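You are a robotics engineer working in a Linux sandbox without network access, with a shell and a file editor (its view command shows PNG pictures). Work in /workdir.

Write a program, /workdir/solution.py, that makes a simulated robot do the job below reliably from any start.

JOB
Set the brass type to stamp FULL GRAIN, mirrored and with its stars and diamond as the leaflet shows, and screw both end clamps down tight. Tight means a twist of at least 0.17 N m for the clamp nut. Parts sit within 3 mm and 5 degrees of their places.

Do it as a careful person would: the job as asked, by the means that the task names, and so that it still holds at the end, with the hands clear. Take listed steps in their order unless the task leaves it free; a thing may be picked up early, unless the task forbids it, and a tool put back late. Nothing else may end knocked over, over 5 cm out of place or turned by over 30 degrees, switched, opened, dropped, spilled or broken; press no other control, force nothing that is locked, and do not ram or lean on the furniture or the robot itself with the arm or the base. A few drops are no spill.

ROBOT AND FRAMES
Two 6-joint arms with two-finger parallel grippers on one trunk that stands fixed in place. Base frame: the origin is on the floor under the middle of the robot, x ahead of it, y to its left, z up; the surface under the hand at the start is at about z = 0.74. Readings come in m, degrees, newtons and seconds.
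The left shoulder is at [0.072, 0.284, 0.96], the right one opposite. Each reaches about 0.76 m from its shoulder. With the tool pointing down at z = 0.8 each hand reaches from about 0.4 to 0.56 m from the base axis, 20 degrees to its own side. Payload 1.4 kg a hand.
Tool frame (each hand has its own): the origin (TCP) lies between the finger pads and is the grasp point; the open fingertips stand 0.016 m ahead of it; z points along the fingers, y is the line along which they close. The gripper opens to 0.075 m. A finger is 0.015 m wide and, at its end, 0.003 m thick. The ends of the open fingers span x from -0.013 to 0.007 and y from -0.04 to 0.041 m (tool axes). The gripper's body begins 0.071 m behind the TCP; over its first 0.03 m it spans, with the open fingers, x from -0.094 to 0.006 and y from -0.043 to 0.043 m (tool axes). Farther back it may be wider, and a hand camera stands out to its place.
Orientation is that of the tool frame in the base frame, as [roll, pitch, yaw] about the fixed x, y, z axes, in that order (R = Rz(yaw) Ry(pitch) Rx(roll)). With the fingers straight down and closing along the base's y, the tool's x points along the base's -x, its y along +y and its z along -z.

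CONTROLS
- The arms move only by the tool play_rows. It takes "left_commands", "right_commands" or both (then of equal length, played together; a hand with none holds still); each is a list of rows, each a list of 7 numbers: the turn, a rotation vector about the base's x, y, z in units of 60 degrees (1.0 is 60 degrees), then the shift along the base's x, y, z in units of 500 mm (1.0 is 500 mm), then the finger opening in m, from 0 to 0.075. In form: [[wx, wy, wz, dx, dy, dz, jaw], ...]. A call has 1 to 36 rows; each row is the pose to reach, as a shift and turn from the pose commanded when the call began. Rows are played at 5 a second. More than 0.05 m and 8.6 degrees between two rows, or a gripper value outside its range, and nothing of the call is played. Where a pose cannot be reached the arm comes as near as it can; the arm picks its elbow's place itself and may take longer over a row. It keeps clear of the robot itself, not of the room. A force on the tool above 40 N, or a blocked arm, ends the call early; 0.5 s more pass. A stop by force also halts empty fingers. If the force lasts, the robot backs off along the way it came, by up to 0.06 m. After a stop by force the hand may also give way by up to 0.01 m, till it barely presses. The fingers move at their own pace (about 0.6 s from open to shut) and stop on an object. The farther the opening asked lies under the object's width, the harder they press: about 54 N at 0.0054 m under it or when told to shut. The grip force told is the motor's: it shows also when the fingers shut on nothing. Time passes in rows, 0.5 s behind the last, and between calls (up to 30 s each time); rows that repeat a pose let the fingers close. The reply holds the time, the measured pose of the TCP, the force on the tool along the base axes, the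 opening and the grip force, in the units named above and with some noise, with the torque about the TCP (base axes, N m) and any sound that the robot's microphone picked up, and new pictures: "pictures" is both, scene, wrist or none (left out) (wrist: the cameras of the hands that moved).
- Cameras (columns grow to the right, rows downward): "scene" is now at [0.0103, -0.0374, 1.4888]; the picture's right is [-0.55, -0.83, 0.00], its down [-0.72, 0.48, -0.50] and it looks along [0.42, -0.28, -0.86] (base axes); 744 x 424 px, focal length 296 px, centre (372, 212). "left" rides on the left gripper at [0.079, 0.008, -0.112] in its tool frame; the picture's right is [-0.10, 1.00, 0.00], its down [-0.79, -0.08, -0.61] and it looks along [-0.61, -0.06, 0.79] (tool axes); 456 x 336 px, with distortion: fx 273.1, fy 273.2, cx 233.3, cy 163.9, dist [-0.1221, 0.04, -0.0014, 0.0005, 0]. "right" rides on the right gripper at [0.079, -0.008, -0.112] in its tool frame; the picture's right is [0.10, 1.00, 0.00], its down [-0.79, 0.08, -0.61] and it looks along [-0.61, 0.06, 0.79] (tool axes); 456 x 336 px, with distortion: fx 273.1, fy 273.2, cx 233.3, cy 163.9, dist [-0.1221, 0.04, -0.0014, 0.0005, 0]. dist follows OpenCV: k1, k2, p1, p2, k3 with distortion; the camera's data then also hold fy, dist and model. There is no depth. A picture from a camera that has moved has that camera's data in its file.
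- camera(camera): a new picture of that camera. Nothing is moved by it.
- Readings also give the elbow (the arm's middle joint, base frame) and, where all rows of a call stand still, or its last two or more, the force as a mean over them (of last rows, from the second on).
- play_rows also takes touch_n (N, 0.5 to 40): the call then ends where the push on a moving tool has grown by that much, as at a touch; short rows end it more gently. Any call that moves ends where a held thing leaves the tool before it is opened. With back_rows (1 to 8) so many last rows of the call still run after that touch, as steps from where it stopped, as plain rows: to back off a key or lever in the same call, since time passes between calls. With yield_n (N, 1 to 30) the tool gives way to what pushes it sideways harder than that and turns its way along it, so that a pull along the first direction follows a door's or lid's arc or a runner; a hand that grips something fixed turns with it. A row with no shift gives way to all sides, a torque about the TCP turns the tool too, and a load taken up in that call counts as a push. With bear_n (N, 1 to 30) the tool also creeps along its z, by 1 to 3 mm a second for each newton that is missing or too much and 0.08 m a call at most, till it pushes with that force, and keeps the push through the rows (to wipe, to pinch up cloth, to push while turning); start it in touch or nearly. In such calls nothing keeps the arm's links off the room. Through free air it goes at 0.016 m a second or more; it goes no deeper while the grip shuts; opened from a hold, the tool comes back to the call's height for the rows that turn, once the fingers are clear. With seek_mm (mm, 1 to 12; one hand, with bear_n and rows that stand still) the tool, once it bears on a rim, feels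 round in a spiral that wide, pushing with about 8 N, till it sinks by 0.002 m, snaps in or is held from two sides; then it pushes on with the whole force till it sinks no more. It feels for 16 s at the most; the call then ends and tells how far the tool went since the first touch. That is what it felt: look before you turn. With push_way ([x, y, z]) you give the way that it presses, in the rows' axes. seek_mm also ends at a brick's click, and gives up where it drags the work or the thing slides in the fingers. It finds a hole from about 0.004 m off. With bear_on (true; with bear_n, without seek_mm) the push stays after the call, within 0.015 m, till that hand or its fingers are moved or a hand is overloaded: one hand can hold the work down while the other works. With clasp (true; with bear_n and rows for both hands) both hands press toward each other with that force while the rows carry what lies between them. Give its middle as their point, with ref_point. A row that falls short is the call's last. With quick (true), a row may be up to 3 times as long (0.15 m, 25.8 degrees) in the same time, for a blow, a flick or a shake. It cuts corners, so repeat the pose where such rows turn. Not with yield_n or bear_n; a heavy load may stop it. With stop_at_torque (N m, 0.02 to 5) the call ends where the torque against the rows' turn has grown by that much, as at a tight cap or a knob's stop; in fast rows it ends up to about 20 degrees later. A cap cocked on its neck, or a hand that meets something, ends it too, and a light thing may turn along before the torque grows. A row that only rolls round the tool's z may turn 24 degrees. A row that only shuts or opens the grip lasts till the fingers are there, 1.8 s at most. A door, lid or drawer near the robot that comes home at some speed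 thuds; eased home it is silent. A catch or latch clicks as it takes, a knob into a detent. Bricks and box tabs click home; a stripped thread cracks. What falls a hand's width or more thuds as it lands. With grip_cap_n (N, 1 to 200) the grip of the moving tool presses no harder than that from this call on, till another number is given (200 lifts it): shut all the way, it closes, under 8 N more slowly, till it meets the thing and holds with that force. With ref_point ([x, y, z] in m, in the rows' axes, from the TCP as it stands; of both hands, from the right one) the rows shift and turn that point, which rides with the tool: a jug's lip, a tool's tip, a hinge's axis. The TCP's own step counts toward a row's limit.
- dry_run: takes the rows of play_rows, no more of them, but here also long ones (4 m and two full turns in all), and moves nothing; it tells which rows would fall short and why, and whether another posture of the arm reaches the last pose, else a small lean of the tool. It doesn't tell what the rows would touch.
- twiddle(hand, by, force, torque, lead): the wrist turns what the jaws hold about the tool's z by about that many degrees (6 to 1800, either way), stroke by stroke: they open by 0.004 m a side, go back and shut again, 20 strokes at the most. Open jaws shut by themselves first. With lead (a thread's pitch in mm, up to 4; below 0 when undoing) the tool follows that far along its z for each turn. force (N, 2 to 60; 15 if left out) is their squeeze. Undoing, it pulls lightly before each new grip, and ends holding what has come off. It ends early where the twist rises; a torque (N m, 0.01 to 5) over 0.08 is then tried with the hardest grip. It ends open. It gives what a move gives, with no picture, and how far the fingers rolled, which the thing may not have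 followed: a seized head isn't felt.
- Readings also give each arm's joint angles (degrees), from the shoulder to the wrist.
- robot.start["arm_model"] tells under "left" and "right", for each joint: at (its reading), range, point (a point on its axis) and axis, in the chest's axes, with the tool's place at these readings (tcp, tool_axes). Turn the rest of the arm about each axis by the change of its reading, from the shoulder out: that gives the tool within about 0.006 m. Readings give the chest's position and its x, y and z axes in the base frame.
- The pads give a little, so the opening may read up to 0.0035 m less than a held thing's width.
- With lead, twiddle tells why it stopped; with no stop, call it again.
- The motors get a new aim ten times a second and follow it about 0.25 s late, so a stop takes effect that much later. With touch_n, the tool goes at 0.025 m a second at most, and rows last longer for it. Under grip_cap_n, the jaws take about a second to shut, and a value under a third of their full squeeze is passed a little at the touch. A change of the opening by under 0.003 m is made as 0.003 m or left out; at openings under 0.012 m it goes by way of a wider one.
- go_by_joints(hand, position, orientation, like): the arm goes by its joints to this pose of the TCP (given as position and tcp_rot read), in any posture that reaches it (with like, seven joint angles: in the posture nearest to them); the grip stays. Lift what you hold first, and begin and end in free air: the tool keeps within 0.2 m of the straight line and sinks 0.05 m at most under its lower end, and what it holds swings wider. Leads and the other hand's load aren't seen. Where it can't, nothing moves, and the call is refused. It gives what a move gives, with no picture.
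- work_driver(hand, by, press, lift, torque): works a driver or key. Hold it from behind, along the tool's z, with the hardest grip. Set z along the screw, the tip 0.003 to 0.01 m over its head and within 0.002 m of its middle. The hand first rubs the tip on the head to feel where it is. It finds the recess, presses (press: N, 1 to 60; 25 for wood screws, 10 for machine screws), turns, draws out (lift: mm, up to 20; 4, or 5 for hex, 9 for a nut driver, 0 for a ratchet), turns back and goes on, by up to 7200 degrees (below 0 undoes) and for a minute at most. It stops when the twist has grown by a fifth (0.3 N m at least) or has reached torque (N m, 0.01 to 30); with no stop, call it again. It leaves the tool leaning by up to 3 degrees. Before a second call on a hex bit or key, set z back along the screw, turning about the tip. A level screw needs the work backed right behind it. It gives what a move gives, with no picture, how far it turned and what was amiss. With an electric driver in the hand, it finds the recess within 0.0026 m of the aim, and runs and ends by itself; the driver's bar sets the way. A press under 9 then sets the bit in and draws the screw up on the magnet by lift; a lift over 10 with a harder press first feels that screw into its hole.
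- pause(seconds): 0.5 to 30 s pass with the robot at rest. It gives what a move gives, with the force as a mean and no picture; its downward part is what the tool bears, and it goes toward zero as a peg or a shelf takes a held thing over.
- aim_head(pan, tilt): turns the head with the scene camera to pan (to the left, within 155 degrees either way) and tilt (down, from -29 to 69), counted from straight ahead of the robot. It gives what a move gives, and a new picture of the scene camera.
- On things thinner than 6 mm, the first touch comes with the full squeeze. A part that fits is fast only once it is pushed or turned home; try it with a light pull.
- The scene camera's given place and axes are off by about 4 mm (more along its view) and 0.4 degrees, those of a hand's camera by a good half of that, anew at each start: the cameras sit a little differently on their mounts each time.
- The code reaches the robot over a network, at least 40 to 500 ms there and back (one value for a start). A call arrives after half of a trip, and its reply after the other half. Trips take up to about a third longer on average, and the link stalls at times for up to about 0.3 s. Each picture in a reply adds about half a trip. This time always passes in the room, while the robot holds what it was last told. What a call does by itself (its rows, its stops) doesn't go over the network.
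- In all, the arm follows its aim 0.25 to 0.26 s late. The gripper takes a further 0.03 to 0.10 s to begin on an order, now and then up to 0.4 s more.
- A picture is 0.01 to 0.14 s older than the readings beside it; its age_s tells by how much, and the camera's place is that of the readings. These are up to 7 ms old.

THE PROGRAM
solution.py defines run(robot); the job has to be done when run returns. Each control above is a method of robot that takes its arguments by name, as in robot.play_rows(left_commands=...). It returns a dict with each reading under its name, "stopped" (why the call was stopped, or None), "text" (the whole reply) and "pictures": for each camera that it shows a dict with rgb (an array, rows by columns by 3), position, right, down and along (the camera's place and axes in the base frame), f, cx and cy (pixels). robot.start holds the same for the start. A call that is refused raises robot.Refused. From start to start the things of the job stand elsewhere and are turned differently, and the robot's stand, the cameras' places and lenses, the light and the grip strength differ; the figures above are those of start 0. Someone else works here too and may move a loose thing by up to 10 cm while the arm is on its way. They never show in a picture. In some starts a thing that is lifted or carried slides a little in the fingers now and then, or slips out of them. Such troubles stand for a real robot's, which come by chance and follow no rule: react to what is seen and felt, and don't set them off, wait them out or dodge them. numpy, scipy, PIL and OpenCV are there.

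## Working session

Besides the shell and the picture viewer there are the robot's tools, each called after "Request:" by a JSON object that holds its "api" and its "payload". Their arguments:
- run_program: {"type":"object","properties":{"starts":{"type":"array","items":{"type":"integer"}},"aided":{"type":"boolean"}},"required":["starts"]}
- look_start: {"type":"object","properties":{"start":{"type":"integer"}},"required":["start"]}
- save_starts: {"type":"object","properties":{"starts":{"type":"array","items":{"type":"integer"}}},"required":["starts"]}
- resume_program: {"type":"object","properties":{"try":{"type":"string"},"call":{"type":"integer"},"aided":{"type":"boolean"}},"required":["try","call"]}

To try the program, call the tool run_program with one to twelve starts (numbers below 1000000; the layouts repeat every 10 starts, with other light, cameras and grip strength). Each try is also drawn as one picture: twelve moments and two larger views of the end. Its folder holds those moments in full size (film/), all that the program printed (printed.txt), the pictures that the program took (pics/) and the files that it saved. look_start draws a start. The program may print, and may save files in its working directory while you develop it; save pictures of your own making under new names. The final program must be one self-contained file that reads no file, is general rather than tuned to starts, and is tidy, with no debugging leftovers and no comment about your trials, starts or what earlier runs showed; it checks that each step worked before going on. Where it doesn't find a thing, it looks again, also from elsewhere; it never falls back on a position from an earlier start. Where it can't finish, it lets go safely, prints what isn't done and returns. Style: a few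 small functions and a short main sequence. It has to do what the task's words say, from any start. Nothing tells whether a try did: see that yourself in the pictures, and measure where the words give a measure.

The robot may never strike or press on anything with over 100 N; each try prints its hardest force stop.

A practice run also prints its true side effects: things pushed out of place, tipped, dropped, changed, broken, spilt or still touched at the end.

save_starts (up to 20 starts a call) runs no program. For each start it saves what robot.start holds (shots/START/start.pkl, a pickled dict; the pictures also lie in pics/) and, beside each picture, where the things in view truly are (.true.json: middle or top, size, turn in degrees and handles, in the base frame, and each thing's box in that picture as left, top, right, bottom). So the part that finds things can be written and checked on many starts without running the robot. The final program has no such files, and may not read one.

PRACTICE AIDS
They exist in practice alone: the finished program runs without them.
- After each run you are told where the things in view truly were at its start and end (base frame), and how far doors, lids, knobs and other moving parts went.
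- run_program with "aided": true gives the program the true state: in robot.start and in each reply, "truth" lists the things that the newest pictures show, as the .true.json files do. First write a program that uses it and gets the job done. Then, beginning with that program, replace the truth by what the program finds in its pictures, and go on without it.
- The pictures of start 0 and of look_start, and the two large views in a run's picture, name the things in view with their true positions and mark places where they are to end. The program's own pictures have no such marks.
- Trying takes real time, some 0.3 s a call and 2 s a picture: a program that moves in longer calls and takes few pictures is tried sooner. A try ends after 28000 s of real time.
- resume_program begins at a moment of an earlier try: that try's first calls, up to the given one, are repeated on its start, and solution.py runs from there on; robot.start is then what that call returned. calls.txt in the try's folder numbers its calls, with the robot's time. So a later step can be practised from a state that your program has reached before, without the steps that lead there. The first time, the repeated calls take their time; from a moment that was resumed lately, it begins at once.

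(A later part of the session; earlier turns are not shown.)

```bash
cd /workdir; cat src/a_base.py src/b_shapes.py src/c_see.py
```

```text
"""Sets FULL GRAIN in the type holder and screws both end clamps down.

Lengths are in mm and angles in degrees; poses are 4 x 4 matrices. The arms' readings are some
degrees off, so a Kalman filter learns their errors, together with the places of the things, from
the edges that the hand cameras see. Every grasp is planned against a model of the table.
"""
import functools
import itertools
from collections import namedtuple

import cv2
import numpy as np
from numpy.linalg import inv, norm
from scipy.ndimage import find_objects, label
from scipy.spatial import ConvexHull
from scipy.spatial.transform import Rotation

TABLE_Z = 740.0


class Trouble(Exception):
    """A step did not work out, and may be tried again."""


class Hopeless(Exception):
    """The job cannot be finished."""


# ---------------------------------------------------------------- poses

def pose(xyz=(0, 0, 0), turn=(0, 0, 0)):
    """The pose with this position and this rotation vector."""
    m = np.eye(4)
    m[:3, :3] = cv2.Rodrigues(np.radians(np.array(turn, float)))[0]
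    m[:3, 3] = xyz
    return m


def six(m):
    """Position and rotation vector of a pose."""
    return np.r_[m[:3, 3], Rotation.from_matrix(m[:3, :3]).as_rotvec(degrees=True)]


def spin(axis, angle):
    """The turn about the x, y or z axis (0, 1, 2), for one angle or for many."""
    a = np.radians(angle)
    m = np.tile(np.eye(4), np.shape(a) + (1, 1))
    i, j = (axis + 1) % 3, (axis + 2) % 3
    m[..., i, i] = m[..., j, j] = np.cos(a)
    m[..., j, i], m[..., i, j] = np.sin(a), -np.sin(a)
    return m


def shift(x=0.0, y=0.0, z=0.0):
    m = np.eye(4)
    m[:3, 3] = x, y, z
    return m


def nudged(m, change):
    """The pose shifted, and turned about its own origin, along the outer axes."""
    out = pose(turn=change[3:]) @ m
    out[:3, 3] = m[:3, 3] + change[:3]
    return out


def between(a, b):
    """The change that nudges pose a to pose b."""
    return np.r_[b[:3, 3] - a[:3, 3], six(b @ inv(a))[3:]]


def apply(m, points):
    return points @ np.swapaxes(m[..., :3, :3], -1, -2) + (m[:3, 3] if m.ndim == 2 else m[..., None, :3, 3])


def heading(m):
    return np.degrees(np.arctan2(m[1, 0], m[0, 0]))


def tilt(m):
    return np.degrees(np.arccos(np.clip(m[2, 2], -1, 1)))


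def far(point, others):
    return all(norm(point - other) > 18 for other in others)


def unit(v):
    return v / (norm(v, axis=-1, keepdims=True) + 1e-12)


# ---------------------------------------------------------------- kinematics

DOWN = spin(1, 180)
AXES = 2, 1, 1, 1, 2, 0
LINKS = [shift(20), shift(z=264) @ spin(1, -90), shift(245, 0, 60), shift(74.1), shift(),
         spin(1, 90) @ shift(44, 0, 166.2)]
LOWEST, HIGHEST = np.array([[-120, -60, 32, -86, -80, -115], [120, 115, 165, 86, 80, 115.0]])


def chain(root, q):
    """The frames of the six joints and, last, that of the tool."""
    frames = [root]
    for k in range(6):
        frames.append(frames[-1] @ spin(AXES[k], q[..., k]) @ LINKS[k])
    return frames


def joints(root, tool):
    """The joint angles for one or many poses of the tool; the elbow is under 15 if out of reach."""
    tool = inv(root) @ tool
    wrist = tool[..., :3, 3] - 44 * tool[..., :3, 0] - 166.2 * tool[..., :3, 2]
    yaw = np.degrees(np.arctan2(wrist[..., 1], wrist[..., 0]))
    hand = spin(2, -yaw) @ tool
    side, pitch = np.arcsin(hand[..., 1, 2]), np.arctan2(-hand[..., 2, 2], hand[..., 0, 2])
    out = np.hypot(wrist[..., 0], wrist[..., 1]) - 20 - 74.1 * np.cos(pitch)
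    up = wrist[..., 2] + 74.1 * np.sin(pitch)
    upper, fore = 264, np.hypot(245, 60)
    bend = np.arccos(np.clip((out ** 2 + up ** 2 - upper ** 2 - fore ** 2) / (2 * upper * fore), -1, 1))
    lift = np.arctan2(out, up) - np.arctan2(fore * np.sin(bend), upper + fore * np.cos(bend))
    elbow = bend + np.arctan2(60, 245)
    rest = spin(2, -np.degrees(side)) @ spin(1, -np.degrees(pitch)) @ hand
    roll = np.arctan2(rest[..., 2, 1], rest[..., 1, 1])
    return np.stack([yaw, *np.degrees([lift, elbow, pitch - lift - elbow + np.pi / 2, side, roll])], -1)


def leeway(q):
    """How far the joints are from the ends of their useful ranges."""
    return np.minimum(q - LOWEST, HIGHEST - q).min(-1)

# ---------------------------------------------------------------- shapes

TABLE, DARK, STEEL, FLANK, BRASS, GLYPH, CAP, WOOD, SPARES, PAPER, UNKNOWN = range(11)
# How each stuff shows in the features of a picture: its cool or warm tint, and whether it is also bright.
LOOKS = np.float32([(0, 0), (1, 0), (.3, 0), (.4, 0), (-1, 0), (-1, 1.5), (.9, 1), (-1, .3), (-1, .3), (.8, 0), (0, 0)])
CONTRAST = np.zeros((11, 11, 3), np.float32)  # Colour weights that rise by about 1 from one stuff to the other.
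for (_a, _b), _w in {(BRASS, TABLE): (0, 0, 1), (BRASS, STEEL): (0, 0, 1.6), (BRASS, DARK): (-5, 0, 5),
                     (BRASS, GLYPH): (0, 1, 0), (DARK, TABLE): (1.1, .4, -.5), (DARK, STEEL): (.6, .6, .6),
                     (DARK, CAP): (.4, .4, .4), (TABLE, CAP): (-3, 0, 3.4), (STEEL, CAP): (-3, 0, 3.4), (WOOD, TABLE): (-.8, 0, 1.7),
                     (TABLE, PAPER): (-2.5, 0, 2.5), (BRASS, FLANK): (-2, 0, 3), (BRASS, PAPER): (-2, 0, 2.6)}.items():
    CONTRAST[_a, _b], CONTRAST[_b, _a] = _w, np.negative(_w)


def prism(outline, low, high):
    return np.array([(x, y, z) for z in (low, high) for x, y in outline], float)


def box(xs, ys, zs):
    return np.array(list(itertools.product(xs, ys, zs)), float)


def ring(x, y, radius, corners=16):
    a = np.arange(corners) * 2 * np.pi / corners
    return np.c_[x + radius * np.cos(a), y + radius * np.sin(a)]


class Shape:
    """Convex solids (corners, stuff), held by the first, and level outlines on them (outline, height, stuff inside, outside)."""

    def __init__(self, solids, marks=(), step=2.0):
        self.solids, self.marks = [corners for corners, _ in solids], marks
        self.stuff = np.array([stuff for _, stuff in solids])
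        self.corners = np.vstack(self.solids)
        self.middle = (self.corners.min(0) + self.corners.max(0)) / 2
        self.radius = norm(self.corners - self.middle, axis=1).max()
        hulls = [ConvexHull(corners) for corners in self.solids]
        faces = [np.unique(hull.equations.round(5), axis=0) for hull in hulls]
        self.planes = np.array([np.resize(f, (max(map(len, faces)), 4)) for f in faces])
        lines = [(*line, k, self.stuff[k], -1) for k, hull in enumerate(hulls) for line in self.creases(hull)]
        for outline, z, inner, outer in marks:
            way = np.sign(cv2.contourArea(np.float32(outline), True))
            corners = np.c_[outline, np.full(len(outline), z)]
            for a, b in zip(corners, np.roll(corners, -1, 0)):
                out = unit(np.cross(b - a, (0, 0, way)))
                lines.append((a, b, out * 1e-6 + (0, 0, 1), out * 1e-6 - (0, 0, 1), -1, inner, outer))
        samples = [(a + (b - a) * (k + .5) / n, unit(b - a), *rest) for a, b, *rest in lines
                   for n in [max(1, int(norm(b - a) / step))] for k in range(n)]
        self.at, self.along, self.face1, self.face2, self.owner, self.inner, self.outer = map(np.array, zip(*samples))

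    @staticmethod
    def creases(hull):
        for k, (facet, others) in enumerate(zip(hull.simplices, hull.neighbors)):
            for opposite, other in enumerate(others):
                one, two = hull.equations[[k, other], :3]
                if other > k and one @ two < 0.999:
                    yield *hull.points[np.delete(facet, opposite)], one, two

    def hits(self, eye, rays):
        """For each ray and solid, at how many ray lengths the ray enters it."""
        slope = (rays @ self.planes[..., :3].reshape(-1, 3).T).reshape(len(rays), *self.planes.shape[:2])
        steps = -(self.planes[..., :3] @ eye + self.planes[..., 3]) / (slope + 1e-12)
        enter, leave = np.where(slope < 0, steps, -np.inf).max(2), np.where(slope < 0, np.inf, steps).min(2)
        return np.where((enter < leave) & (enter > 0), enter, np.inf)

    def laid(self, up):
        """The pose in which it lies on the table, over the origin, with this direction of its own upward."""
        turn = spin(1, -np.degrees(np.arctan2(np.hypot(*up[:2]), up[2]))) @ spin(2, -np.degrees(np.arctan2(up[1], up[0])))
        return shift(*-apply(turn, self.middle)[:2], TABLE_Z - apply(turn, self.corners)[:, 2].min()) @ turn

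    def resting(self, place):
        """The pose in which it lies on the face that is lowest at this pose."""
        ups = -ConvexHull(self.corners).equations[:, :3].round(6) + 0.0
        return self.laid(ups[np.argmax(ups @ place[2, :3])])

    def distance(self, points):
        """About how far the points lie outside the shape."""
        return (points @ self.planes[..., :3].reshape(-1, 3).T + self.planes[..., 3].ravel()).reshape(
            len(points), *self.planes.shape[:2]).max(2).min(1)


# Width of each type, and its sign as it prints (outlines in 0.096 mm, holes after a bar).
TYPES = {
    'star': (12, '0,54 12,21 47,27 24,0 47,-27 12,-21 0,-54 -12,-21 -47,-27 -24,0 -47,27 -12,21'),
    'diamond': (9, '0,52 33,0 0,-52 -33,0'),
    'F': (13, '-52,-70 -52,70 52,70 52,47 -23,47 -23,4 50,4 50,-19 -23,-19 -23,-70'),
    'U': (14, '-61,70 -32,70 -32,-16 -24,-40 0,-49 24,-40 32,-16 32,70 61,70 61,-17 53,-47 32,-66 0,-72 '
              '-32,-66 -53,-47 -61,-17'),
    'L': (13, '-52,70 -23,70 -23,-47 52,-47 52,-70 -52,-70'),
    'G': (15, '64,34 48,60 4,72 -35,64 -60,39 -68,0 -60,-39 -35,-64 4,-72 40,-66 68,-48 68,4 6,4 6,-18 42,-18 '
              '42,-37 4,-49 -28,-36 -39,0 -28,36 4,49 27,43 38,27'),
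    'R': (16, '-64,-70 -64,70 10,70 37,65 54,49 59,27 52,3 27,-12 64,-70 31,-70 -1,-16 -35,-16 -35,-70|'
              '-35,6 7,6 24,12 29,26 24,41 6,47 -35,47'),
    'A': (16, '-68,-70 -17,70 17,70 68,-70 39,-70 26,-34 -26,-34 -39,-70|-19,-12 0,48 19,-12'),
    'I': (8, '-15,-70 -15,70 15,70 15,-70'),
    'N': (14, '-60,-70 -60,70 -26,70 34,-38 34,70 60,70 60,-70 26,-70 -34,38 -34,-70'),
    'E': (14, '-57,-70 -57,70 53,70 53,47 -28,47 -28,12 47,12 47,-10 -28,-10 -28,-47 57,-47 57,-70'),
    'T': (15, '-60,70 60,70 60,47 15,47 15,-70 -15,-70 -15,47 -60,47'),
    'O': (16, '0,72 37,64 61,39 70,0 61,-39 37,-64 0,-72 -37,-64 -61,-39 -70,0 -61,39 -37,64|'
              '0,49 30,36 40,0 30,-36 0,-49 -30,-36 -40,0 -30,36')}
TEXT = ['star', *'FULL', 'diamond', *'GRAIN', 'star']
TYPE_HEIGHT, SHOULDER = 23.0, 21.3
BASE_TOP, FLOOR, WALL_TOP, CHANNEL_END, STUD, STUD_TOP = 12.0, 34.0, 42.0, 79.3, 118.0, 33.5
FOOT, HOLE, THREAD_TOP, SLIDE = 6.0, 13.0, 24.0, 11.0
PAD_FRONT, PAD_BACK, TIP = 7.0, -3.5, 16.0


def glyph(name):
    """The mirrored outlines of a sign, as seen on its type from above."""
    return [np.array([p.split(',') for p in loop.split()], float) * (-.096, .096) for loop in TYPES[name][1].split('|')]


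def type_shape(name):
    half = TYPES[name][0] / 2
    return Shape([(box((-half, half), (-10, 10), (0, SHOULDER)), BRASS)],
                 [(loop, TYPE_HEIGHT, *((BRASS, GLYPH) if k else (GLYPH, BRASS))) for k, loop in enumerate(glyph(name))])


def holder_shape():
    solids = [(box((-137.7, 137.7), (-29.7, 29.7), (0, BASE_TOP)), DARK)]
    for ys, top in ((-10.5, 10.5), FLOOR), ((-16.4, -10.5), WALL_TOP), ((10.5, 16.4), WALL_TOP):
        solids += [(box((-CHANNEL_END, CHANNEL_END), ys, zs), stuff)
                   for zs, stuff in (((BASE_TOP, top - .2), FLANK), ((top - .2, top), STEEL))]
    solids += [(prism(ring(x, 0, 3, 10), BASE_TOP, STUD_TOP), STEEL) for x in (-STUD, STUD)]
    return Shape(solids, [(ring(x, y, 3.5, 8), BASE_TOP + 1, STEEL, DARK) for x in (-68, 68) for y in (-24, 24)], step=3)


def nut_shape(disc=None, hole=None):
    """A nut shines where it faces up: on a disc round its hole, at these heights, or else on the x side of its barrels."""
    barrels = (12.2, 10, 22), (6, 0, 10)
    solids = [(prism(ring(0, 0, radius), *ends), STEEL) for radius, *ends in barrels]
    if disc:
        return Shape(solids, [(ring(0, 0, 11.8), disc, CAP, TABLE), (ring(0, 0, 3.3, 24), hole, DARK, CAP)])
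    return Shape(solids + [(prism([ring(0, 0, radius + out)[k + i] for out in (.2, -.3) for i in (0, 1)], low - .1, high + .1), CAP)
                           for radius, low, high in barrels for k in range(-2, 2)])


def finger_solids(side, opening):
    """A finger in the tool frame: its pointed end and its thick root."""
    levels = [(TIP, PAD_BACK, 0, 2.85), (-11, -28.3, .3, 7.6), (-60, -107, 5.5, 28)]
    rings = [box((PAD_FRONT, back), side * (opening / 2 + np.array(ys)), (z,)) for z, back, *ys in levels]
    return [np.vstack(rings[:2]), np.vstack(rings[1:])]


def fingers(opening):
    return Shape([pair for side in (1, -1) for pair in zip(finger_solids(side, opening), (DARK, UNKNOWN))], step=1.5)


@functools.cache
def hand_points(shut, opened):
    """Points all over the hand, with the room that its fingers sweep between two openings."""
    points = [(x, side * y, z) for z in (16, 14, 12, 9, 6, 3, 0, -4, -8, -13, -19, -26, -35, -46) for side in (1, -1)
              for back, thick in [[np.interp(z, (-46, -11, TIP), ends) for ends in ((-85, -28.3, PAD_BACK), (22, 7.6, 2.85))]]
              for x in np.linspace(back, PAD_FRONT, 4 + (16 - z) // 8) for y in np.linspace(shut / 2, opened / 2 + thick, 3)]
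    return np.vstack([points, box(np.linspace(-98, 10, 7), np.linspace(-62, 62, 8), (-55, -105)),
                      apply(shift(85, 0, -118) @ spin(1, -38), box((-22, 0, 22), (-26, -9, 9, 26), (-22, -7, 7, 22))),
                      box((20, 35, 50), (-10, 10), [-95]), box((-85, -44, -3), (-40, 0, 40), (-170, -240))])


SHAPES = {name: type_shape(name) for name in TYPES}
SHAPES['holder'] = holder_shape()
SHAPES['clamp'] = Shape([(box((-25, -21), (-11, 11), (FOOT, 34)), DARK), (box((-25, 25), (-11, 11), (0, FOOT)), DARK)])
SHAPES['upturned clamp'] = Shape([(solid, DARK) for solid in SHAPES['clamp'].solids[::-1]])
SHAPES['nut'] = nut_shape(22, 22)
SHAPES['upturned nut'] = nut_shape(10, 0)
SHAPES['lying nut'] = nut_shape()
SHAPES['lump'] = Shape([(prism(ring(0, 0, 15, 24), -5, 2), UNKNOWN), (box((-1, 1), (-1, 1), (-25, 0)), UNKNOWN)])
SHAPES['board'] = Shape([(box((-82, 82), (-85, 85), (0, 13)), WOOD), (box((-73, 73), (-76, 76), (13, 32)), SPARES)], step=5)
SHAPES['leaflet'] = Shape([(box((-212, 212), (y, y + 19), (-3, 0)), PAPER if y < 80 else UNKNOWN) for y in range(0, 300, 19)],
                          [(box(xs, ys, [0])[[0, 1, 3, 2], :2], 0, BRASS, PAPER) for xs, ys in (
                              ((-77, -24), (180, 207)), ((22, 80), (182, 204)), ((-64, 14), (74, 85)), ((88, 168), (57, 69)))], step=8)
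SHAPES['chest'] = Shape([(box((-150, 162), (-420, 420), (0, 160)), UNKNOWN)], step=500)
SHAPES['surroundings'] = Shape([(box(*sides), UNKNOWN) for sides in (
    ((-900, -385), (-120, 130), (0, 80)), ((-900, -385), (130, 600), (0, 255)), ((570, 900), (-600, 600), (0, 255)))], step=500)
PARTS = TEXT + ['clamp', 'nut'] * 2
PERIOD = dict.fromkeys(SHAPES, 360) | dict.fromkeys(['star', 'diamond', *'INO'], 180) | {'nut': 15, 'upturned nut': 15}  # Of the symmetry.
# How clamps and nuts can come to rest: the shape that they show, and which direction of it points up.
POSTURES = [('clamp', (0, 0, 1)), ('clamp', (0, 1, 0)), ('clamp', (0, -1, 0)), ('upturned clamp', (1, 0, 0)),
            ('upturned clamp', (-28, 0, -46)), ('nut', (0, 0, 1)), ('lying nut', (1, 0, 0)), ('upturned nut', (0, 0, -1))]

# ---------------------------------------------------------------- estimation

class Belief:
    """Mean and covariance of everything that is estimated."""

    def __init__(self):
        self.x, self.cov = np.zeros(0), np.zeros((0, 0))

    def add(self, sigma, mean=0.0):
        known = len(self.x)
        self.x = np.r_[self.x, np.zeros(len(sigma)) + mean]
        self.cov = np.pad(self.cov, (0, len(sigma)))
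        self.cov[known:, known:] = np.diag(np.square(sigma))
        return np.arange(known, len(self.x))

    def forget(self, slots, keep, sigma):
        self.x[slots] *= keep
        self.cov[slots] *= keep
        self.cov[:, slots] *= keep
        self.cov[slots, slots] += (1 - keep ** 2) * np.square(sigma)

    def spread(self, function, slots, noise):
        """For a pose that depends on these slots: its covariance with some noise, and the filter's gain for it."""
        centre = function(self.x)
        steps = np.eye(len(self.x))[slots] * 0.01
        slope = np.array([between(centre, function(self.x + step)) for step in steps]).T * 100
        cross = self.cov[:, slots] @ slope.T
        own = slope @ cross[slots] + np.diag(np.square(noise))
        return own, cross @ inv(own)


class Thing:
    """A thing that lies on the table, sits on another thing (its base), or rides in the tool frame of an arm."""

    def __init__(self, belief, name, place, sigma, shape=None):
        self.belief, self.name, self.shape = belief, name, shape or SHAPES[name]
        self.own, self.seen, self.clarity = belief.add(sigma), None, np.inf
        self.put(place, sigma)

    def put(self, place, sigma, arm=None, base=None):
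        self.belief.forget(self.own, 0, sigma)
        self.guess, self.arm, self.base = place, arm, base
        self.slots = np.r_[self.own, base.own] if base else self.own

    def at(self, x=None):
        place = nudged(self.guess, (self.belief.x if x is None else x)[self.own])
        return self.base.at(x) @ place if self.base else place

    def loosen(self, changes):
        """Allows for it having moved by about each of these changes, either way."""
        self.belief.cov[np.ix_(self.own, self.own)] += np.transpose(changes) @ changes


# ---------------------------------------------------------------- pictures

# The share of edges that agree, less a toll for a great change; how many of the sign's agree, less half of all.
Fit = namedtuple('Fit', 'share sign change cov')


def sample(image, pixels):
    flat = np.float32(pixels).reshape(len(pixels), -1, 2)
    found = cv2.remap(image, flat, None, cv2.INTER_CUBIC, borderMode=cv2.BORDER_REPLICATE)
    return found.reshape(pixels.shape[:-1] + image.shape[2:])


def fill(image, outline, value, border=0):
    outline = np.int32(np.round(np.clip(outline, -3e4, 3e4) * 16))
    cv2.fillPoly(image, [outline], value, shift=4)
    if border:
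        cv2.polylines(image, [outline], True, value, int(2 * border), shift=4)


class View:
    """A picture, in linear colours in which the table is white, with the pose of its camera."""

    def __init__(self, belief, picture, eye, slots, arm=None):
        self.belief, self.eye, self.slots, self.arm = belief, eye, slots, arm
        self.focal = np.array([picture['f'], picture.get('fy', picture['f'])])
        self.centre, self.lens = np.array([picture['cx'], picture['cy']]), np.array(picture.get('dist', [0.0] * 5))
        self.colour = (np.float32(picture['rgb']) / 255) ** 2.2
        self.free = np.zeros(self.colour.shape[:2], np.uint8)
        self.free[4:-4, 4:-4] = 1

    def balance(self, pixels):
        """Scales the colours by those of the table, which most of these pixels show."""
        colours = sample(self.colour, pixels[self.shows(pixels)])
        light = colours.sum(1)
        self.colour /= np.median(colours[light >= np.percentile(light, 50)], 0)
        red, green, blue = np.moveaxis(cv2.GaussianBlur(self.colour, (0, 0), .6), -1, 0)
        tint = np.clip(9 * (blue - red) / (red + green + blue + .1), -1, 1)
        shine = np.clip(cv2.dilate(green * (tint < -.9), np.ones((21, 21))), .5, 1)
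        self.features = np.dstack([tint, tint ** 2 * np.clip(3 * green / shine - 1.2, 0, 1.5)])

    def pixels(self, points):
        """Where points of the camera's frame show."""
        x, y = np.moveaxis(points[..., :2] / np.maximum(points[..., 2:], 1), -1, 0)
        k1, k2, p1, p2, _ = self.lens
        r2 = np.minimum(x * x + y * y, 2)
        gain = 1 + k1 * r2 + k2 * r2 * r2
        bent = x * gain + 2 * p1 * x * y + p2 * (r2 + 2 * x * x), y * gain + p1 * (r2 + 2 * y * y) + 2 * p2 * x * y
        return np.stack(bent, -1) * self.focal + self.centre

    def rays(self, pixels):
        flat = cv2.undistortPoints(((pixels - self.centre) / self.focal).reshape(-1, 1, 2), np.eye(3), self.lens)
        return np.c_[flat[:, 0], np.ones(len(flat))]

    def ground(self, pixels, height):
        """Where these pixels lie in the base frame, at this height above the table."""
        eye = self.eye(self.belief.x)
        rays = self.rays(pixels) @ eye[:3, :3].T
        return eye[:3, 3] + rays * (TABLE_Z + height - eye[2, 3]) / np.minimum(rays[:, 2:], -.01)

    def clarity(self, point):
        """How many pixels a millimetre of a level face there takes up, at the least."""
        sight = self.eye(self.belief.x)[:3, 3] - point
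        return self.focal[0] * sight[2] / (sight @ sight)

    def cover(self, bodies, border):
        """Which pixels the bodies (shape, pose) cover, with a border."""
        rows, columns = self.free.shape
        grid = np.mgrid[.5:columns:2, .5:rows:2].T
        mask = np.isfinite(cast(bodies, self.rays(grid))[0]).reshape(grid.shape[:2])
        return cv2.dilate(np.uint8(mask).repeat(2, 0).repeat(2, 1), np.ones((2 * border + 1,) * 2)) > 0

    def shows(self, pixels):
        u, v = np.moveaxis(np.clip(pixels, 0, np.array(self.free.shape[::-1]) - 1).round().astype(int), -1, 0)
        return self.free[v, u] > 0

    def relative(self, thing, x):
        """The pose of a thing in the camera's frame."""
        return inv(self.arm.mount(x) if thing.arm else self.eye(x)) @ thing.at(x)

    def bodies(self, things, skip=None):
        """Shapes and poses of the things in the camera's frame."""
        back, mount = inv(self.eye(self.belief.x)), inv(self.arm.mount(self.belief.x)) if self.arm else None
        return [(thing.shape, (mount if thing.arm else back) @ thing.at())
                for thing in things if thing is not skip and thing.arm in (None, self.arm)]


def cast(bodies, rays):
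    """Depth and stuff of the first of the bodies (shape, pose) that each ray of the camera meets."""
    depth, stuff, ways = np.full(len(rays), np.inf), np.full(len(rays), TABLE), unit(rays)
    for shape, place in bodies:
        middle = apply(place, shape.middle)
        near = np.flatnonzero(middle @ middle - np.maximum(ways @ middle, 0) ** 2 < shape.radius ** 2)
        if not len(near):
            continue
        hits = shape.hits(inv(place)[:3, 3], rays[near] @ place[:3, :3])
        first = hits.min(1) < depth[near]
        depth[near[first]], stuff[near[first]] = hits.min(1)[first], shape.stuff[hits.argmin(1)[first]]
    return depth, stuff


def edges(view, shape, place, others):
    """The edges of a shape that show well: pixels, normals, colour weights, how they move with the pose, which are marks."""
    turn, points = place[:3, :3].T, apply(place, shape.at)
    rim = ((shape.face1 @ turn) * points).sum(1) * ((shape.face2 @ turn) * points).sum(1) < 0
    k = np.flatnonzero(rim & view.shows(view.pixels(points)) & (points[:, 2] > 30))
    points, out = points[k], unit(np.cross(shape.along[k] @ turn, points[k]))
    out *= np.sign((out * ((shape.face1[k] + shape.face2[k]) @ turn)).sum(1, keepdims=True))
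    own = shape.hits(inv(place)[:3, 3], points @ turn.T)
    own[shape.owner[k, None] == np.arange(own.shape[1])] = np.inf
    clear = np.minimum(own.min(1), cast(others, points)[0]) > 1 - 0.7 / points[:, 2]
    depth, beyond = cast([(shape, place)] + others, points + out * points[:, 2:] * 2 / view.focal[0])
    weights = CONTRAST[shape.inner[k], np.where(shape.outer[k] < 0, beyond, shape.outer[k])]
    good = clear & (depth > 1 - 4 / points[:, 2]) & weights.any(1)
    points, out, k = points[good], out[good], k[good]
    pixels = view.pixels(points)
    normals = unit(view.pixels(points + shape.along[k] @ turn * .01) - pixels)[:, ::-1] * (1, -1)
    normals *= np.sign(((view.pixels(points + out * .01) - pixels) * normals).sum(1, keepdims=True))
    moves = [np.eye(3)[i] if i < 3 else np.cross(np.radians(np.eye(3)[i - 3]), points - place[:3, 3]) for i in range(6)]
    moves = np.stack([view.pixels(points + move * .01) - pixels for move in moves], -1) * 100
    return pixels, normals, weights[good], moves, shape.owner[k] < 0


def snap(view, pixels, normals, weights, reach):
    """How far along each normal the edge lies, and how strong it is."""
    steps = np.arange(-reach - 1, reach + 1.01, .5)
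    line = pixels[:, None] + steps[:, None] * normals[:, None]
    aside = normals[:, None, ::-1] * (.6, -.6)
    profile = np.einsum('nsc,nc->ns', sample(view.colour, line + aside) + sample(view.colour, line - aside), weights)
    rise, steps = (profile[:, 4:] + profile[:, 3:-1] - profile[:, 1:-3] - profile[:, :-4]) / 6, steps[2:-2]
    peaks = np.where((rise[:, 1:-1] >= rise[:, :-2]) & (rise[:, 1:-1] >= rise[:, 2:]), rise[:, 1:-1], 0)
    rows, k = np.arange(len(rise)), (peaks * np.exp(-.5 * (steps[1:-1] / reach) ** 2)).argmax(1)
    before, peak, after = (rise[rows, k + i] for i in range(3))
    return steps[k + 1] + np.clip((before - after) / np.minimum(before - 2 * peak + after, -1e-9), -1, 1) / 4, peaks[rows, k]


def rough_fit(view, found, prior, boldness):
    """The change of pose that puts the edges on contrast, by sampling ever more closely."""
    pixels, normals, weights, moves, _ = (a[::max(1, len(a) // 120)] for a in found)
    mean, cov, chance = np.zeros(6), prior * boldness, np.random.default_rng(0)
    for _ in range(9):
        width = np.sqrt(np.einsum('nik,kl,nil->n', moves, cov, moves).mean())
        if width < 1.5:
            break
        gap = np.clip(width / 3, 1.5, 6)
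        soft = cv2.GaussianBlur(np.minimum(view.colour, 1.3), (0, 0), gap / 2)
        tries = chance.multivariate_normal(mean, cov, 500)
        spots = pixels + np.einsum('nik,mk->mni', moves, tries)
        rise = ((sample(soft, spots + gap * normals) - sample(soft, spots - gap * normals)) * weights).sum(2)
        score = np.where(view.shows(spots), np.tanh(rise * 3), .2).mean(1)
        best = tries[np.argsort(-score + .004 * ((tries @ inv(prior)) * tries).sum(1))[:25]]
        mean, cov = best.mean(0), np.cov(best.T) + cov * .1
    return mean


def fine_fit(view, shape, place, prior, others, change):
    """Draws the edges of a shape to those of the picture, beginning with a change of its pose."""
    stiff = np.pad(inv(prior), (0, 1))
    stiff[6, 6] = 0.3 ** -2  # The last unknown is how far light spills over dark edges.
    for reach in (4, 2.5, 2):
        pixels, normals, weights, moves, marks = edges(view, shape, nudged(place, change), others)
        if len(pixels) < 10:
            return Fit(0, 0, change, prior)
        offset, strength = snap(view, pixels, normals, weights, reach)
        slope = np.c_[np.einsum('nik,ni->nk', moves, normals), np.sign(weights.sum(1))]
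        wanted, miss = offset + slope[:, :6] @ change, offset
        for scale in (reach / 2, reach / 3, reach / 4, reach / 4):
            trust = np.clip(strength / .05 - .5, 0, 1) / (1 + (miss / scale) ** 2) / (.12 * max(1, len(miss) / 30))
            cov = inv(stiff + (slope.T * trust) @ slope)
            solved = cov @ (slope.T * trust) @ wanted
            miss = wanted - slope @ solved
        change = solved[:6]
    agree = (strength > .04) & (abs(miss) < 1)
    return Fit(agree.mean() - change @ inv(prior) @ change / 150, np.sum(agree[marks] - .5), change, cov[:6, :6])


def fit(view, shape, place, prior, others):
    """The best fit of a shape to the picture; None if it is hidden."""
    found, fits = edges(view, shape, place, others), []
    if len(found[0]) < 10:
        return None
    for boldness in 1, .2, 2.5, .5, 0:
        start = rough_fit(view, found, prior, boldness)
        fits.append(fine_fit(view, shape, place, prior, others, start))
        if fits[-1].share > .85 or not start.any() and boldness >= 1:
            break
    return max(fits, key=lambda one: one.share)
```

```bash
cd /workdir; cat src/d_arm.py src/e_find.py src/f_bench.py src/f_fallen.py
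```

```text
# ---------------------------------------------------------------- arms

SLACK = [.5, .5, .4, .12, .12, .12]  # What the error model leaves over at one pose.


def read_pose(reply, side):
    m = shift(*np.multiply(reply[side + '_position'], 1000))
    m[:3, :3] = Rotation.from_euler('xyz', reply[side + '_tcp_rot'], degrees=True).as_matrix()
    return m


def camera_pose(picture):
    m = shift(*np.multiply(picture['position'], 1000))
    m[:3, :3] = Rotation.from_matrix(np.c_[picture['right'], picture['down'], picture['along']]).as_matrix()
    return m


class ArmModel:
    """Tells where an arm's tool and camera truly are, given what its motors read."""

    def __init__(self, belief, side):
        self.belief, self.side, sign = belief, side, 1 if side == 'left' else -1
        self.root = shift(60, 300 * sign, 960)
        self.nominal_mount = shift(79.5, 7.8 * sign, -111.7) @ spin(2, 90 + 5.6 * sign) @ spin(0, -37.7)
        self.root_slots = belief.add([6, 6, 6, .6, .6, .6], [0, 0, 0, 0, -.75, 0])
        self.joint_slots = belief.add([2, 2, 2, 2.5, 3, 4])
        self.sag_slots = belief.add([0, .15, .2, .3, .5, 0], [0, 0, 0, .5, .8, 0])
        self.tool_slots = belief.add([.7, .7, .7, .3, .3, .3])
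        self.slack_slots = belief.add(SLACK)
        self.mount_slots = belief.add([2.2, 1.8, 2.5, .25, .25, .25])
        self.slots = np.arange(self.root_slots[0], self.mount_slots[-1] + 1)
        self.usual = belief.x[self.slots], np.sqrt(belief.cov[self.slots, self.slots])

    def forget(self):
        """Drops what has been learnt about the joints."""
        mean, sigma = self.usual
        self.belief.forget(self.slots[:-6], 0, sigma[:-6])
        self.belief.x[self.slots[:-6]] = mean[:-6]

    def loads(self, q):
        """The torques of the arm's own weight on its joints."""
        frames = chain(self.root, q)
        spots = [frame[..., :3, 3] for frame in frames]
        masses = [(1.3, (spots[1] + spots[2]) / 2), (1.0, (spots[2] + spots[3]) / 2), (.7, spots[4]),
                  (.8, (frames[6] @ shift(-40, 0, -80))[..., :3, 3])]
        torques = np.zeros_like(q)
        for k in range(1, 5):
            moment = sum(np.cross(at - spots[k], (0, 0, -.0098 * mass)) for mass, at in masses[k - 1:])
            torques[..., k] = (moment * frames[k][..., :3, AXES[k]]).sum(-1)
        return torques

    def truth(self, reading):
        """The true pose of the tool at this reading, as a function of the estimates."""
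        q = joints(self.root, reading)
        loads = self.loads(q)

        def tool(x):
            bent = q + x[self.joint_slots] + x[self.sag_slots] * loads
            end = chain(nudged(self.root, x[self.root_slots]), bent)[-1] @ nudged(np.eye(4), x[self.tool_slots])
            return nudged(end, x[self.slack_slots])
        return tool

    def angles(self, tool):
        """What the joints read when the tool truly is at one or many poses."""
        x = self.belief.x
        bent = joints(nudged(self.root, x[self.root_slots]), tool @ inv(nudged(np.eye(4), x[self.tool_slots])))
        q = bent - x[self.joint_slots]
        return q - x[self.sag_slots] * self.loads(q)

    def reading_for(self, tool):
        reading = chain(self.root, self.angles(tool))[-1]
        return reading @ inv(self.truth(reading)(self.belief.x)) @ tool

    def over(self, tool, rise):
        """The pose so much higher; where the joints don't allow that, the arm swings up from its shoulder."""
        if leeway(self.angles(shift(z=rise) @ tool)) > 0:
            return shift(z=rise) @ tool
        shoulder = self.root @ spin(2, self.angles(tool)[0]) @ LINKS[0]
        return shoulder @ spin(1, -np.degrees(rise / norm((tool - shoulder)[:2, 3]))) @ inv(shoulder) @ tool

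    def mount(self, x):
        return nudged(self.nominal_mount, x[self.mount_slots])

    def view(self, picture, reading, opening):
        """The picture of the hand's camera, with the gripper masked out."""
        tool = self.truth(reading)
        view = View(self.belief, picture, lambda x: tool(x) @ self.mount(x), self.slots, self)
        view.free[view.cover([(fingers(opening), inv(self.mount(self.belief.x)))], 3)] = 0
        view.free[240:] = 0
        return view
# ---------------------------------------------------------------- finding things

def locate(view, thing, others, needed=.52):
    """Fits a thing to the picture and updates the belief. Tells whether it is there, or None if it is hidden."""
    belief, slots = thing.belief, np.r_[view.slots, thing.slots]
    before = belief.x.copy()
    noise = [.08, .08, 3, 3, 3, .1] if thing.name == 'nut' else [.08, .08, .2, .1, .1, .1]  # Glare blurs a nut's size.
    for _ in range(3):
        prior, gain = belief.spread(lambda x: view.relative(thing, x), slots, noise)
        found = fit(view, thing.shape, view.relative(thing, belief.x), prior, view.bodies(others, thing))
        if found is None or found.share < needed:
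            belief.x = before
            return found and False
        *_, change, cov = found
        belief.x = belief.x + gain @ change
        if norm(change) < 6:
            break
    belief.cov = belief.cov - gain @ (prior - cov) @ gain.T
    return True


def paint(view, shape, place):
    """The features that a shape at this pose would show, and the pixel at which that patch begins."""
    solids = sorted(zip((apply(place, solid) for solid in shape.solids), shape.stuff), key=lambda s: -norm(s[0].mean(0)))
    outlines = [(cv2.convexHull(np.float32(view.pixels(points)))[:, 0], stuff) for points, stuff in solids]
    outlines += [(view.pixels(apply(place, np.c_[outline, np.full(len(outline), z)])), stuff)
                 for outline, z, stuff, _ in shape.marks if (place[:3, 2] @ place[:3, 3] + z < 0) == (z > shape.middle[2])]
    corners = np.clip(np.vstack([outline for outline, _ in outlines]), -200, 900)
    low = np.floor(corners.min(0)) - 2
    size = np.int32(corners.max(0) - low + 4)[::-1]
    stuffs = np.zeros(size * 2, np.uint8)
    for outline, stuff in outlines:
        fill(stuffs, (outline - low) * 2 + .5, int(stuff))
    return cv2.GaussianBlur(LOOKS[stuffs], (0, 0), 2)[::2, ::2], low


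def best_guesses(view, features, guesses, reach):
    """Slides each guess (name, pose on the table) to where it looks most like the picture; best first."""
    rated, pad, back = [], 300, inv(view.eye(view.belief.x))
    features = cv2.copyMakeBorder(features, pad, pad + 400, pad, pad + 400, cv2.BORDER_CONSTANT)
    for name, place in guesses:
        patch, low = paint(view, SHAPES[name], back @ place)
        u, v = np.int32(low) + pad - reach
        window = features[v:v + len(patch) + 2 * reach, u:u + patch.shape[1] + 2 * reach]
        match = cv2.matchTemplate(window, patch, cv2.TM_CCORR) - np.square(patch).sum() / 2
        _, score, _, offset = cv2.minMaxLoc(match)
        rated.append((score, name, place, np.subtract(offset, reach)))
    for score, name, place, offset in sorted(rated, key=lambda guess: -guess[0]):
        middle = apply(place, SHAPES[name].middle)
        moved = view.ground(view.pixels(apply(back, middle[None])) + offset, middle[2] - TABLE_Z)[0]
        yield score, name, shift(*(moved - middle)) @ place


def blobs(view, features):
    """Patches that are warmer or cooler than the table: place, whether warm, and size in pixels."""
    eye = view.eye(view.belief.x)[:3, 3]
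    for warm, mask in (True, features[..., 0] < -.8), (False, features[..., 0] > .45):
        _, _, stats, middles = cv2.connectedComponentsWithStats(cv2.morphologyEx(np.uint8(mask), cv2.MORPH_OPEN, np.ones((3, 3))))
        for (*_, width, height, area), point in zip(stats[1:], view.ground(middles, 15)[1:]):
            if 80 < area * (norm(point - eye) / view.focal[0]) ** 2 < 5000:
                yield point, warm, max(width, height)

# ---------------------------------------------------------------- the table

class Relief:
    """How high the things stand at each spot of the table, all widened by a margin."""

    def __init__(self, things, margin, floor=0):
        self.height = np.full((3600, 2400), floor, np.uint8)
        for points in sorted((apply(thing.at(), solid) for thing in things if not thing.arm for solid in thing.shape.solids),
                             key=lambda points: points[:, 2].max()):
            top = int(np.clip(round(points[:, 2].max() - TABLE_Z), floor, 255))
            fill(self.height, cv2.convexHull(np.float32(self.cells(points))), top, 2 * margin)

    @staticmethod
    def cells(points):
        return (points[..., :2] + (200, 900)) * 2

    def room(self, poses, points):
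        """For each pose of these points, how far they stay above everything."""
        points = apply(poses, points)
        cells = np.clip(self.cells(points) + .5, 0, (2399, 3599)).astype(int)
        return (points[..., 2] - TABLE_Z - self.height[cells[..., 1], cells[..., 0]]).min(-1)


class Bench:
    """The things that have been found, and the spots that are worth a look."""

    def __init__(self):
        self.belief, self.holder, self.hints, self.patches = Belief(), None, [], []
        self.things = [Thing(self.belief, 'chest', shift(z=TABLE_Z), [0] * 6)]

    def named(self, name):
        return [thing for thing in self.things if thing.name == name]

    def missing(self):
        return {name for name in PARTS if len(self.named(name)) < PARTS.count(name)}

    def lose(self, part):
        """Forgets a part, all but the spot where to look for it."""
        if part in self.things:
            self.things.remove(part)
        self.hints.insert(0, np.r_[(part.arm.tool @ part.at() if part.arm else part.at())[:2, 3], TABLE_Z + 15])

    def inside(self, points):
        """Whether points lie in the work area round the holder."""
        across, away = np.moveaxis(apply(inv(self.holder.at()), points)[..., :2], -1, 0)
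        return (abs(across - 80) < 460) & (abs(away - 40) < 360)

    def unexplained(self, view, things):
        """The features of a picture, less those that are due to known things."""
        warm, cool = (view.cover(view.bodies([thing for thing in things if max(LOOKS[thing.shape.stuff, 0] * way) >= 0]), 3)
                      for way in (-1, 1))
        return view.features * (view.free & ~np.where(view.features[..., 0] < 0, warm, cool))[..., None]

    def overview(self, picture):
        """Tells whether the scene camera shows holder, board and leaflet, and notes where the parts seem to be."""
        slots, eye = self.belief.add([4, 4, 6, .4, .4, .4]), camera_pose(picture)
        view = View(self.belief, picture, lambda x: nudged(eye, x[slots]), slots)
        view.balance(view.pixels(apply(inv(eye), box(range(250, 650, 20), range(-400, 400, 20), [TABLE_Z]))))
        if not self.holder:
            self.holder = self.find_large(view, 'holder', shift(z=TABLE_Z), box((380, 500), range(-420, 421, 140), range(-150, -29, 10)))
            if not self.holder:
                return False
            self.things.append(Thing(self.belief, 'surroundings', self.holder.at(), [0] * 6))
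        for name, places in (('board', box((-270, 270), (-80, 40), (-10, 0, 10))),
                             ('leaflet', box((-60, 60), (180, 270), range(-10, 11, 4)))):
            if not self.named(name) and not self.find_large(view, name, self.holder.at(), places):
                return False
        patches = [point for point, _, _ in blobs(view, self.unexplained(view, self.things)) if self.inside(point)]
        self.hints = sorted(patches, key=lambda point: point[1])
        return True

    def doubt_everything(self):
        """Forgets the types of which there seem to be too many, and notes the whole table as worth a look."""
        for thing in [thing for name in TYPES if len(self.named(name)) > PARTS.count(name) for thing in self.named(name)]:
            if not thing.base:
                self.lose(thing)
        spots = box(range(-320, 461, 40), range(-240, 301, 40), [15])
        spots = apply(self.holder.at(), spots[np.argsort(norm(spots - (100, 0, 0), axis=1))])
        self.hints += list(spots[Relief(self.things, 0).room(np.eye(4), spots[:, None]) > 0])

    def find_large(self, view, name, frame, places):
        """Looks for a large thing round these places (x, y, heading) of a frame."""
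        features = self.unexplained(view, self.things)
        if name != 'board':
            features -= cv2.blur(features, (41, 41))
        guesses = [(name, frame @ shift(x, y) @ spin(2, yaw) @ spin(0, 58 * (name == 'leaflet'))) for x, y, yaw in places]
        for _, _, place in itertools.islice(best_guesses(view, features, guesses, 25), 6):
            thing = Thing(self.belief, name, place, [15, 15, .1, .05, .05, 6])
            if locate(view, thing, self.things, .5):
                self.things.append(thing)
                return thing

    def visible(self, view, points, skip=None, within=330):
        """Which of these points a picture shows from close by."""
        points = apply(inv(view.eye(self.belief.x)), points)
        clear = cast(view.bodies(self.things, skip), points)[0] > .98
        return clear & view.shows(view.pixels(points)) & (norm(points, axis=1) < within)

    def in_view(self, view, thing):
        """The share of a thing's upper edges that the picture shows."""
        points = apply(thing.at(), thing.shape.at)
        framed = view.shows(view.pixels(apply(inv(view.eye(self.belief.x)), points))).mean()
        return min(framed, self.visible(view, points[points[:, 2] >= np.median(points[:, 2])], thing).mean())

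    def observe(self, view):
        """Brings all that is known up to date with a picture of a hand's camera."""
        pixels = np.mgrid[8:450:10, 8:240:10].T.reshape(-1, 2) * 1.0
        bare = np.isinf(cast(view.bodies(self.things), view.rays(pixels))[0]) & self.inside(view.ground(pixels, 0))
        view.balance(pixels[bare] if view.shows(pixels[bare]).sum() > 20 else pixels)
        if not view.arm.calibrated:
            self.holder.seen = locate(view, self.holder, self.things, .72)
            return
        eye, doubted = view.eye(self.belief.x)[:3, 3], []
        for thing in sorted(self.things, key=lambda thing: (thing.name != 'holder', norm(thing.at()[:3, 3] - eye))):
            thing.seen = None
            if thing.arm is view.arm or thing is self.holder or thing.name == 'board':
                thing.seen = locate(view, thing, self.things)
            elif thing.name in (*TYPES, *PARTS) and not thing.arm and (share := self.in_view(view, thing)) > .5:
                thing.seen = locate(view, thing, self.things)
                clearer = 1.15 * thing.clarity < min(view.clarity(thing.at()[:3, 3]), 1.4)
                if share > .9 and not thing.base and (not thing.seen or clearer):
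                    doubted.append(thing)
        self.discover(view, doubted)
        self.update_hints(view)

    def update_hints(self, view):
        """Drops the spots that a picture shows well, and adds the patches in it that nothing explains."""
        self.patches = [(point, warm) for point, warm, _ in blobs(view, self.unexplained(view, self.things))
                        if self.inside(point) and view.clarity(point) > .4]
        unseen = [spot for spot in self.hints if view.clarity(spot) < .9
                  or not self.visible(view, spot + box((-18, 18), (-18, 18), [15])).all()]
        parts = [apply(thing.at(), thing.shape.middle) for thing in self.things if thing.name in PARTS and not thing.arm]
        self.hints = [point for point, _ in self.patches if far(point, parts)] + [spot for spot in unseen if far(spot, parts)]

    def discover(self, view, doubted):
        """Adds the parts that are new in a picture, and drops doubted ones that are plainly gone."""
        for thing in doubted:
            middle = view.pixels(apply(view.relative(thing, self.belief.x), thing.shape.at))
            if np.mean(sample(view.features, middle)[:, 0] * np.sign(LOOKS[thing.shape.stuff[0], 0])) < .1:
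                self.things.remove(thing)
        tried = []
        while True:
            sure = [thing for thing in self.things if thing not in doubted]
            features = self.unexplained(view, sure)
            new = [blob for blob in blobs(view, features) if self.inside(blob[0])
                   and view.clarity(blob[0]) > .7 and all(norm(blob[0] - old) > 4 for old in tried)]
            if not new:
                return
            for point, warm, size in new:
                tried.append(point)
                part = self.identify(view, features, point, warm, size, sure)
                if part:
                    same = [thing for thing in doubted if thing in self.things and norm((thing.at() - part.at())[:2, 3]) < 15]
                    if same:
                        vars(same[0]).update(vars(part))
                        doubted.remove(same[0])
                    else:
                        self.things.append(part)
                    break

    def identify(self, view, features, point, warm, size, others):
        """The part that a patch shows, if any."""
        back, fitted = inv(view.eye(self.belief.x)), []
        along = np.kron(np.eye(2), back[:3, :3])
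        prior = along @ np.diag(np.square([1.5, 1.5, .7, .3, .3, 7])) @ along.T
        for postures in [[(name, (0, 0, 1)) for name in TYPES]] if warm else [[posture] for posture in POSTURES]:
            guesses = [(name, shift(*point[:2]) @ spin(2, yaw) @ SHAPES[name].laid(up))
                       for name, up in postures for yaw in range(0, PERIOD[name], 15)]
            for _, name, place in itertools.islice(best_guesses(view, features, guesses, size // 3 + 2), 4 if warm else 2):
                found = fit(view, SHAPES[name], back @ place, prior, view.bodies(others))
                if found and found.share > .58 and (found.sign > 0 or not warm):
                    moved = inv(back) @ nudged(back @ place, found.change)
                    score = next(best_guesses(view, features, [(name, moved)], 0))[0] if warm else found.share + .03 * place[2, 2]
                    fitted.append((score, name, nudged(place, between(place, moved) * (1, 1, 0, 0, 0, PERIOD[name] > 15))))
        if fitted:
            _, name, place = max(fitted, key=lambda one: one[0])
            part = Thing(self.belief, name.split()[-1], place, [8, 8, .1, .05, .05, 8 * (PERIOD[name] > 15)], SHAPES[name])
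            points = apply(place, part.shape.at)
            free = all(other.shape.distance(apply(inv(other.at()), points)).min() > -3 for other in others if not other.arm)
            if free and self.inside(place[:3, 3]) and self.in_view(view, part) > .9 and locate(view, part, others, .7):
                part.seen, part.clarity = True, view.clarity(point)
                return part


# ---------------------------------------------------------------- fallen parts

Sight = namedtuple('Sight', 'view eye tinted bodies')  # A picture as it was understood when it was taken.


def is_warm(name):
    return name in TYPES


def sight(bench, view, warm):
    tint = bench.unexplained(view, bench.things)[..., 0]
    return Sight(view, view.eye(bench.belief.x), np.float32(tint < -.8 if warm else tint > .35), view.bodies(bench.things))


def triangulate(sights, spot):
    """The point near a spot that has the tint in the most pictures, and in how many."""
    points = box(spot[0] + np.arange(-45, 46, 3), spot[1] + np.arange(-45, 46, 3), TABLE_Z + np.arange(4, 70, 3))
    votes = sum(sample(cv2.GaussianBlur(tinted, (0, 0), 6), view.pixels(apply(inv(eye), points))) for view, eye, tinted, _ in sights)
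    return points[votes.argmax()], votes.max()


def silhouette(seen, shape, middle):
    """Rays round a point, with +1 for those that have the tint and -1 for those that would have it if they met the part."""
    view, eye, tinted, bodies = seen
    centre = apply(inv(eye), middle)
    steps = np.linspace(-1, 1, 30) * (shape.radius + 5)
    rays = (centre + box(steps, steps, [0])) / centre[2]
    depth, stuff = cast(bodies, rays)
    pixels = view.pixels(rays)
    clear = view.shows(pixels) & (depth > centre[2]) & (LOOKS[stuff, 0] * LOOKS[shape.stuff[0], 0] <= 0) & (stuff != UNKNOWN)
    return eye[:3, 3], rays[clear] @ eye[:3, :3].T, 2 * sample(tinted, pixels)[clear] - 1


def fit_silhouettes(sights, shape, middle):
    """The pose in which a shape best covers the tinted pixels of all pictures, and how well, from 0 to 1."""
    outlines, chance = [silhouette(seen, shape, middle) for seen in sights], np.random.default_rng(0)

    def cover(place):
        place = place @ shift(*-shape.middle)
        return sum(marks @ np.isfinite(shape.hits(apply(inv(place), eye), rays @ place[:3, :3]).min(1)) for eye, rays, marks in outlines)
    places = [pose(middle, turn) for turn in Rotation.random(600, chance).as_rotvec(degrees=True)]
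    for step in np.geomspace(3, .25, 10):
        best = sorted(places, key=cover)[-int(4 + 8 * step):]
        places = best + [nudged(best[k % len(best)], chance.normal(size=6) * step * (1, 1, 1, 4, 4, 4)) for k in range(200)]
    place = max(places, key=cover)
    return place @ shift(*-shape.middle), cover(place) / (1 + sum(marks[marks > 0].sum() for *_, marks in outlines))


def agreement(sights, shape, place):
    """How well the edges of a type at this pose, and its sign where that faces a camera, agree with the pictures."""
    total = 4 * (tilt(place) < 150)  # A type seldom comes to rest on its sign.
    for view, eye, _, bodies in sights:
        found = fine_fit(view, shape, inv(eye) @ place, np.diag(np.square([.7, .7, .7, 2, 2, 2])), bodies, np.zeros(6))
        facing = unit(eye[:3, 3] - place[:3, 3]) @ place[:3, 2]
        total += found.sign * np.clip(4 * facing - 1.4, 0, 1) + 20 * found.share
    return total


def fallen_pose(sights, name, middle):
    """How well a part that lies anyhow round a point fits the pictures, and its pose."""
    shape = SHAPES[name]
    place, cover = fit_silhouettes(sights, shape, middle)
    if is_warm(name):
        turns = Rotation.create_group('O').as_rotvec(degrees=True)
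        place = max((place @ pose(shape.middle, turn) @ shift(*-shape.middle) for turn in turns),
                    key=lambda one: agreement(sights, shape, one))
    if name == 'nut':
        place = place @ spin(2, heading(inv(place) @ spin(1, -90)))
    flat = shape.resting(place)
    flat = shift(*apply(place, shape.middle)[:2]) @ spin(2, heading(place @ inv(flat))) @ flat
    lean = between(place @ shift(*shape.middle), flat @ shift(*shape.middle))
    return cover, flat if norm(lean[:3]) < 3 and norm(lean[3:]) < 13 else place
```

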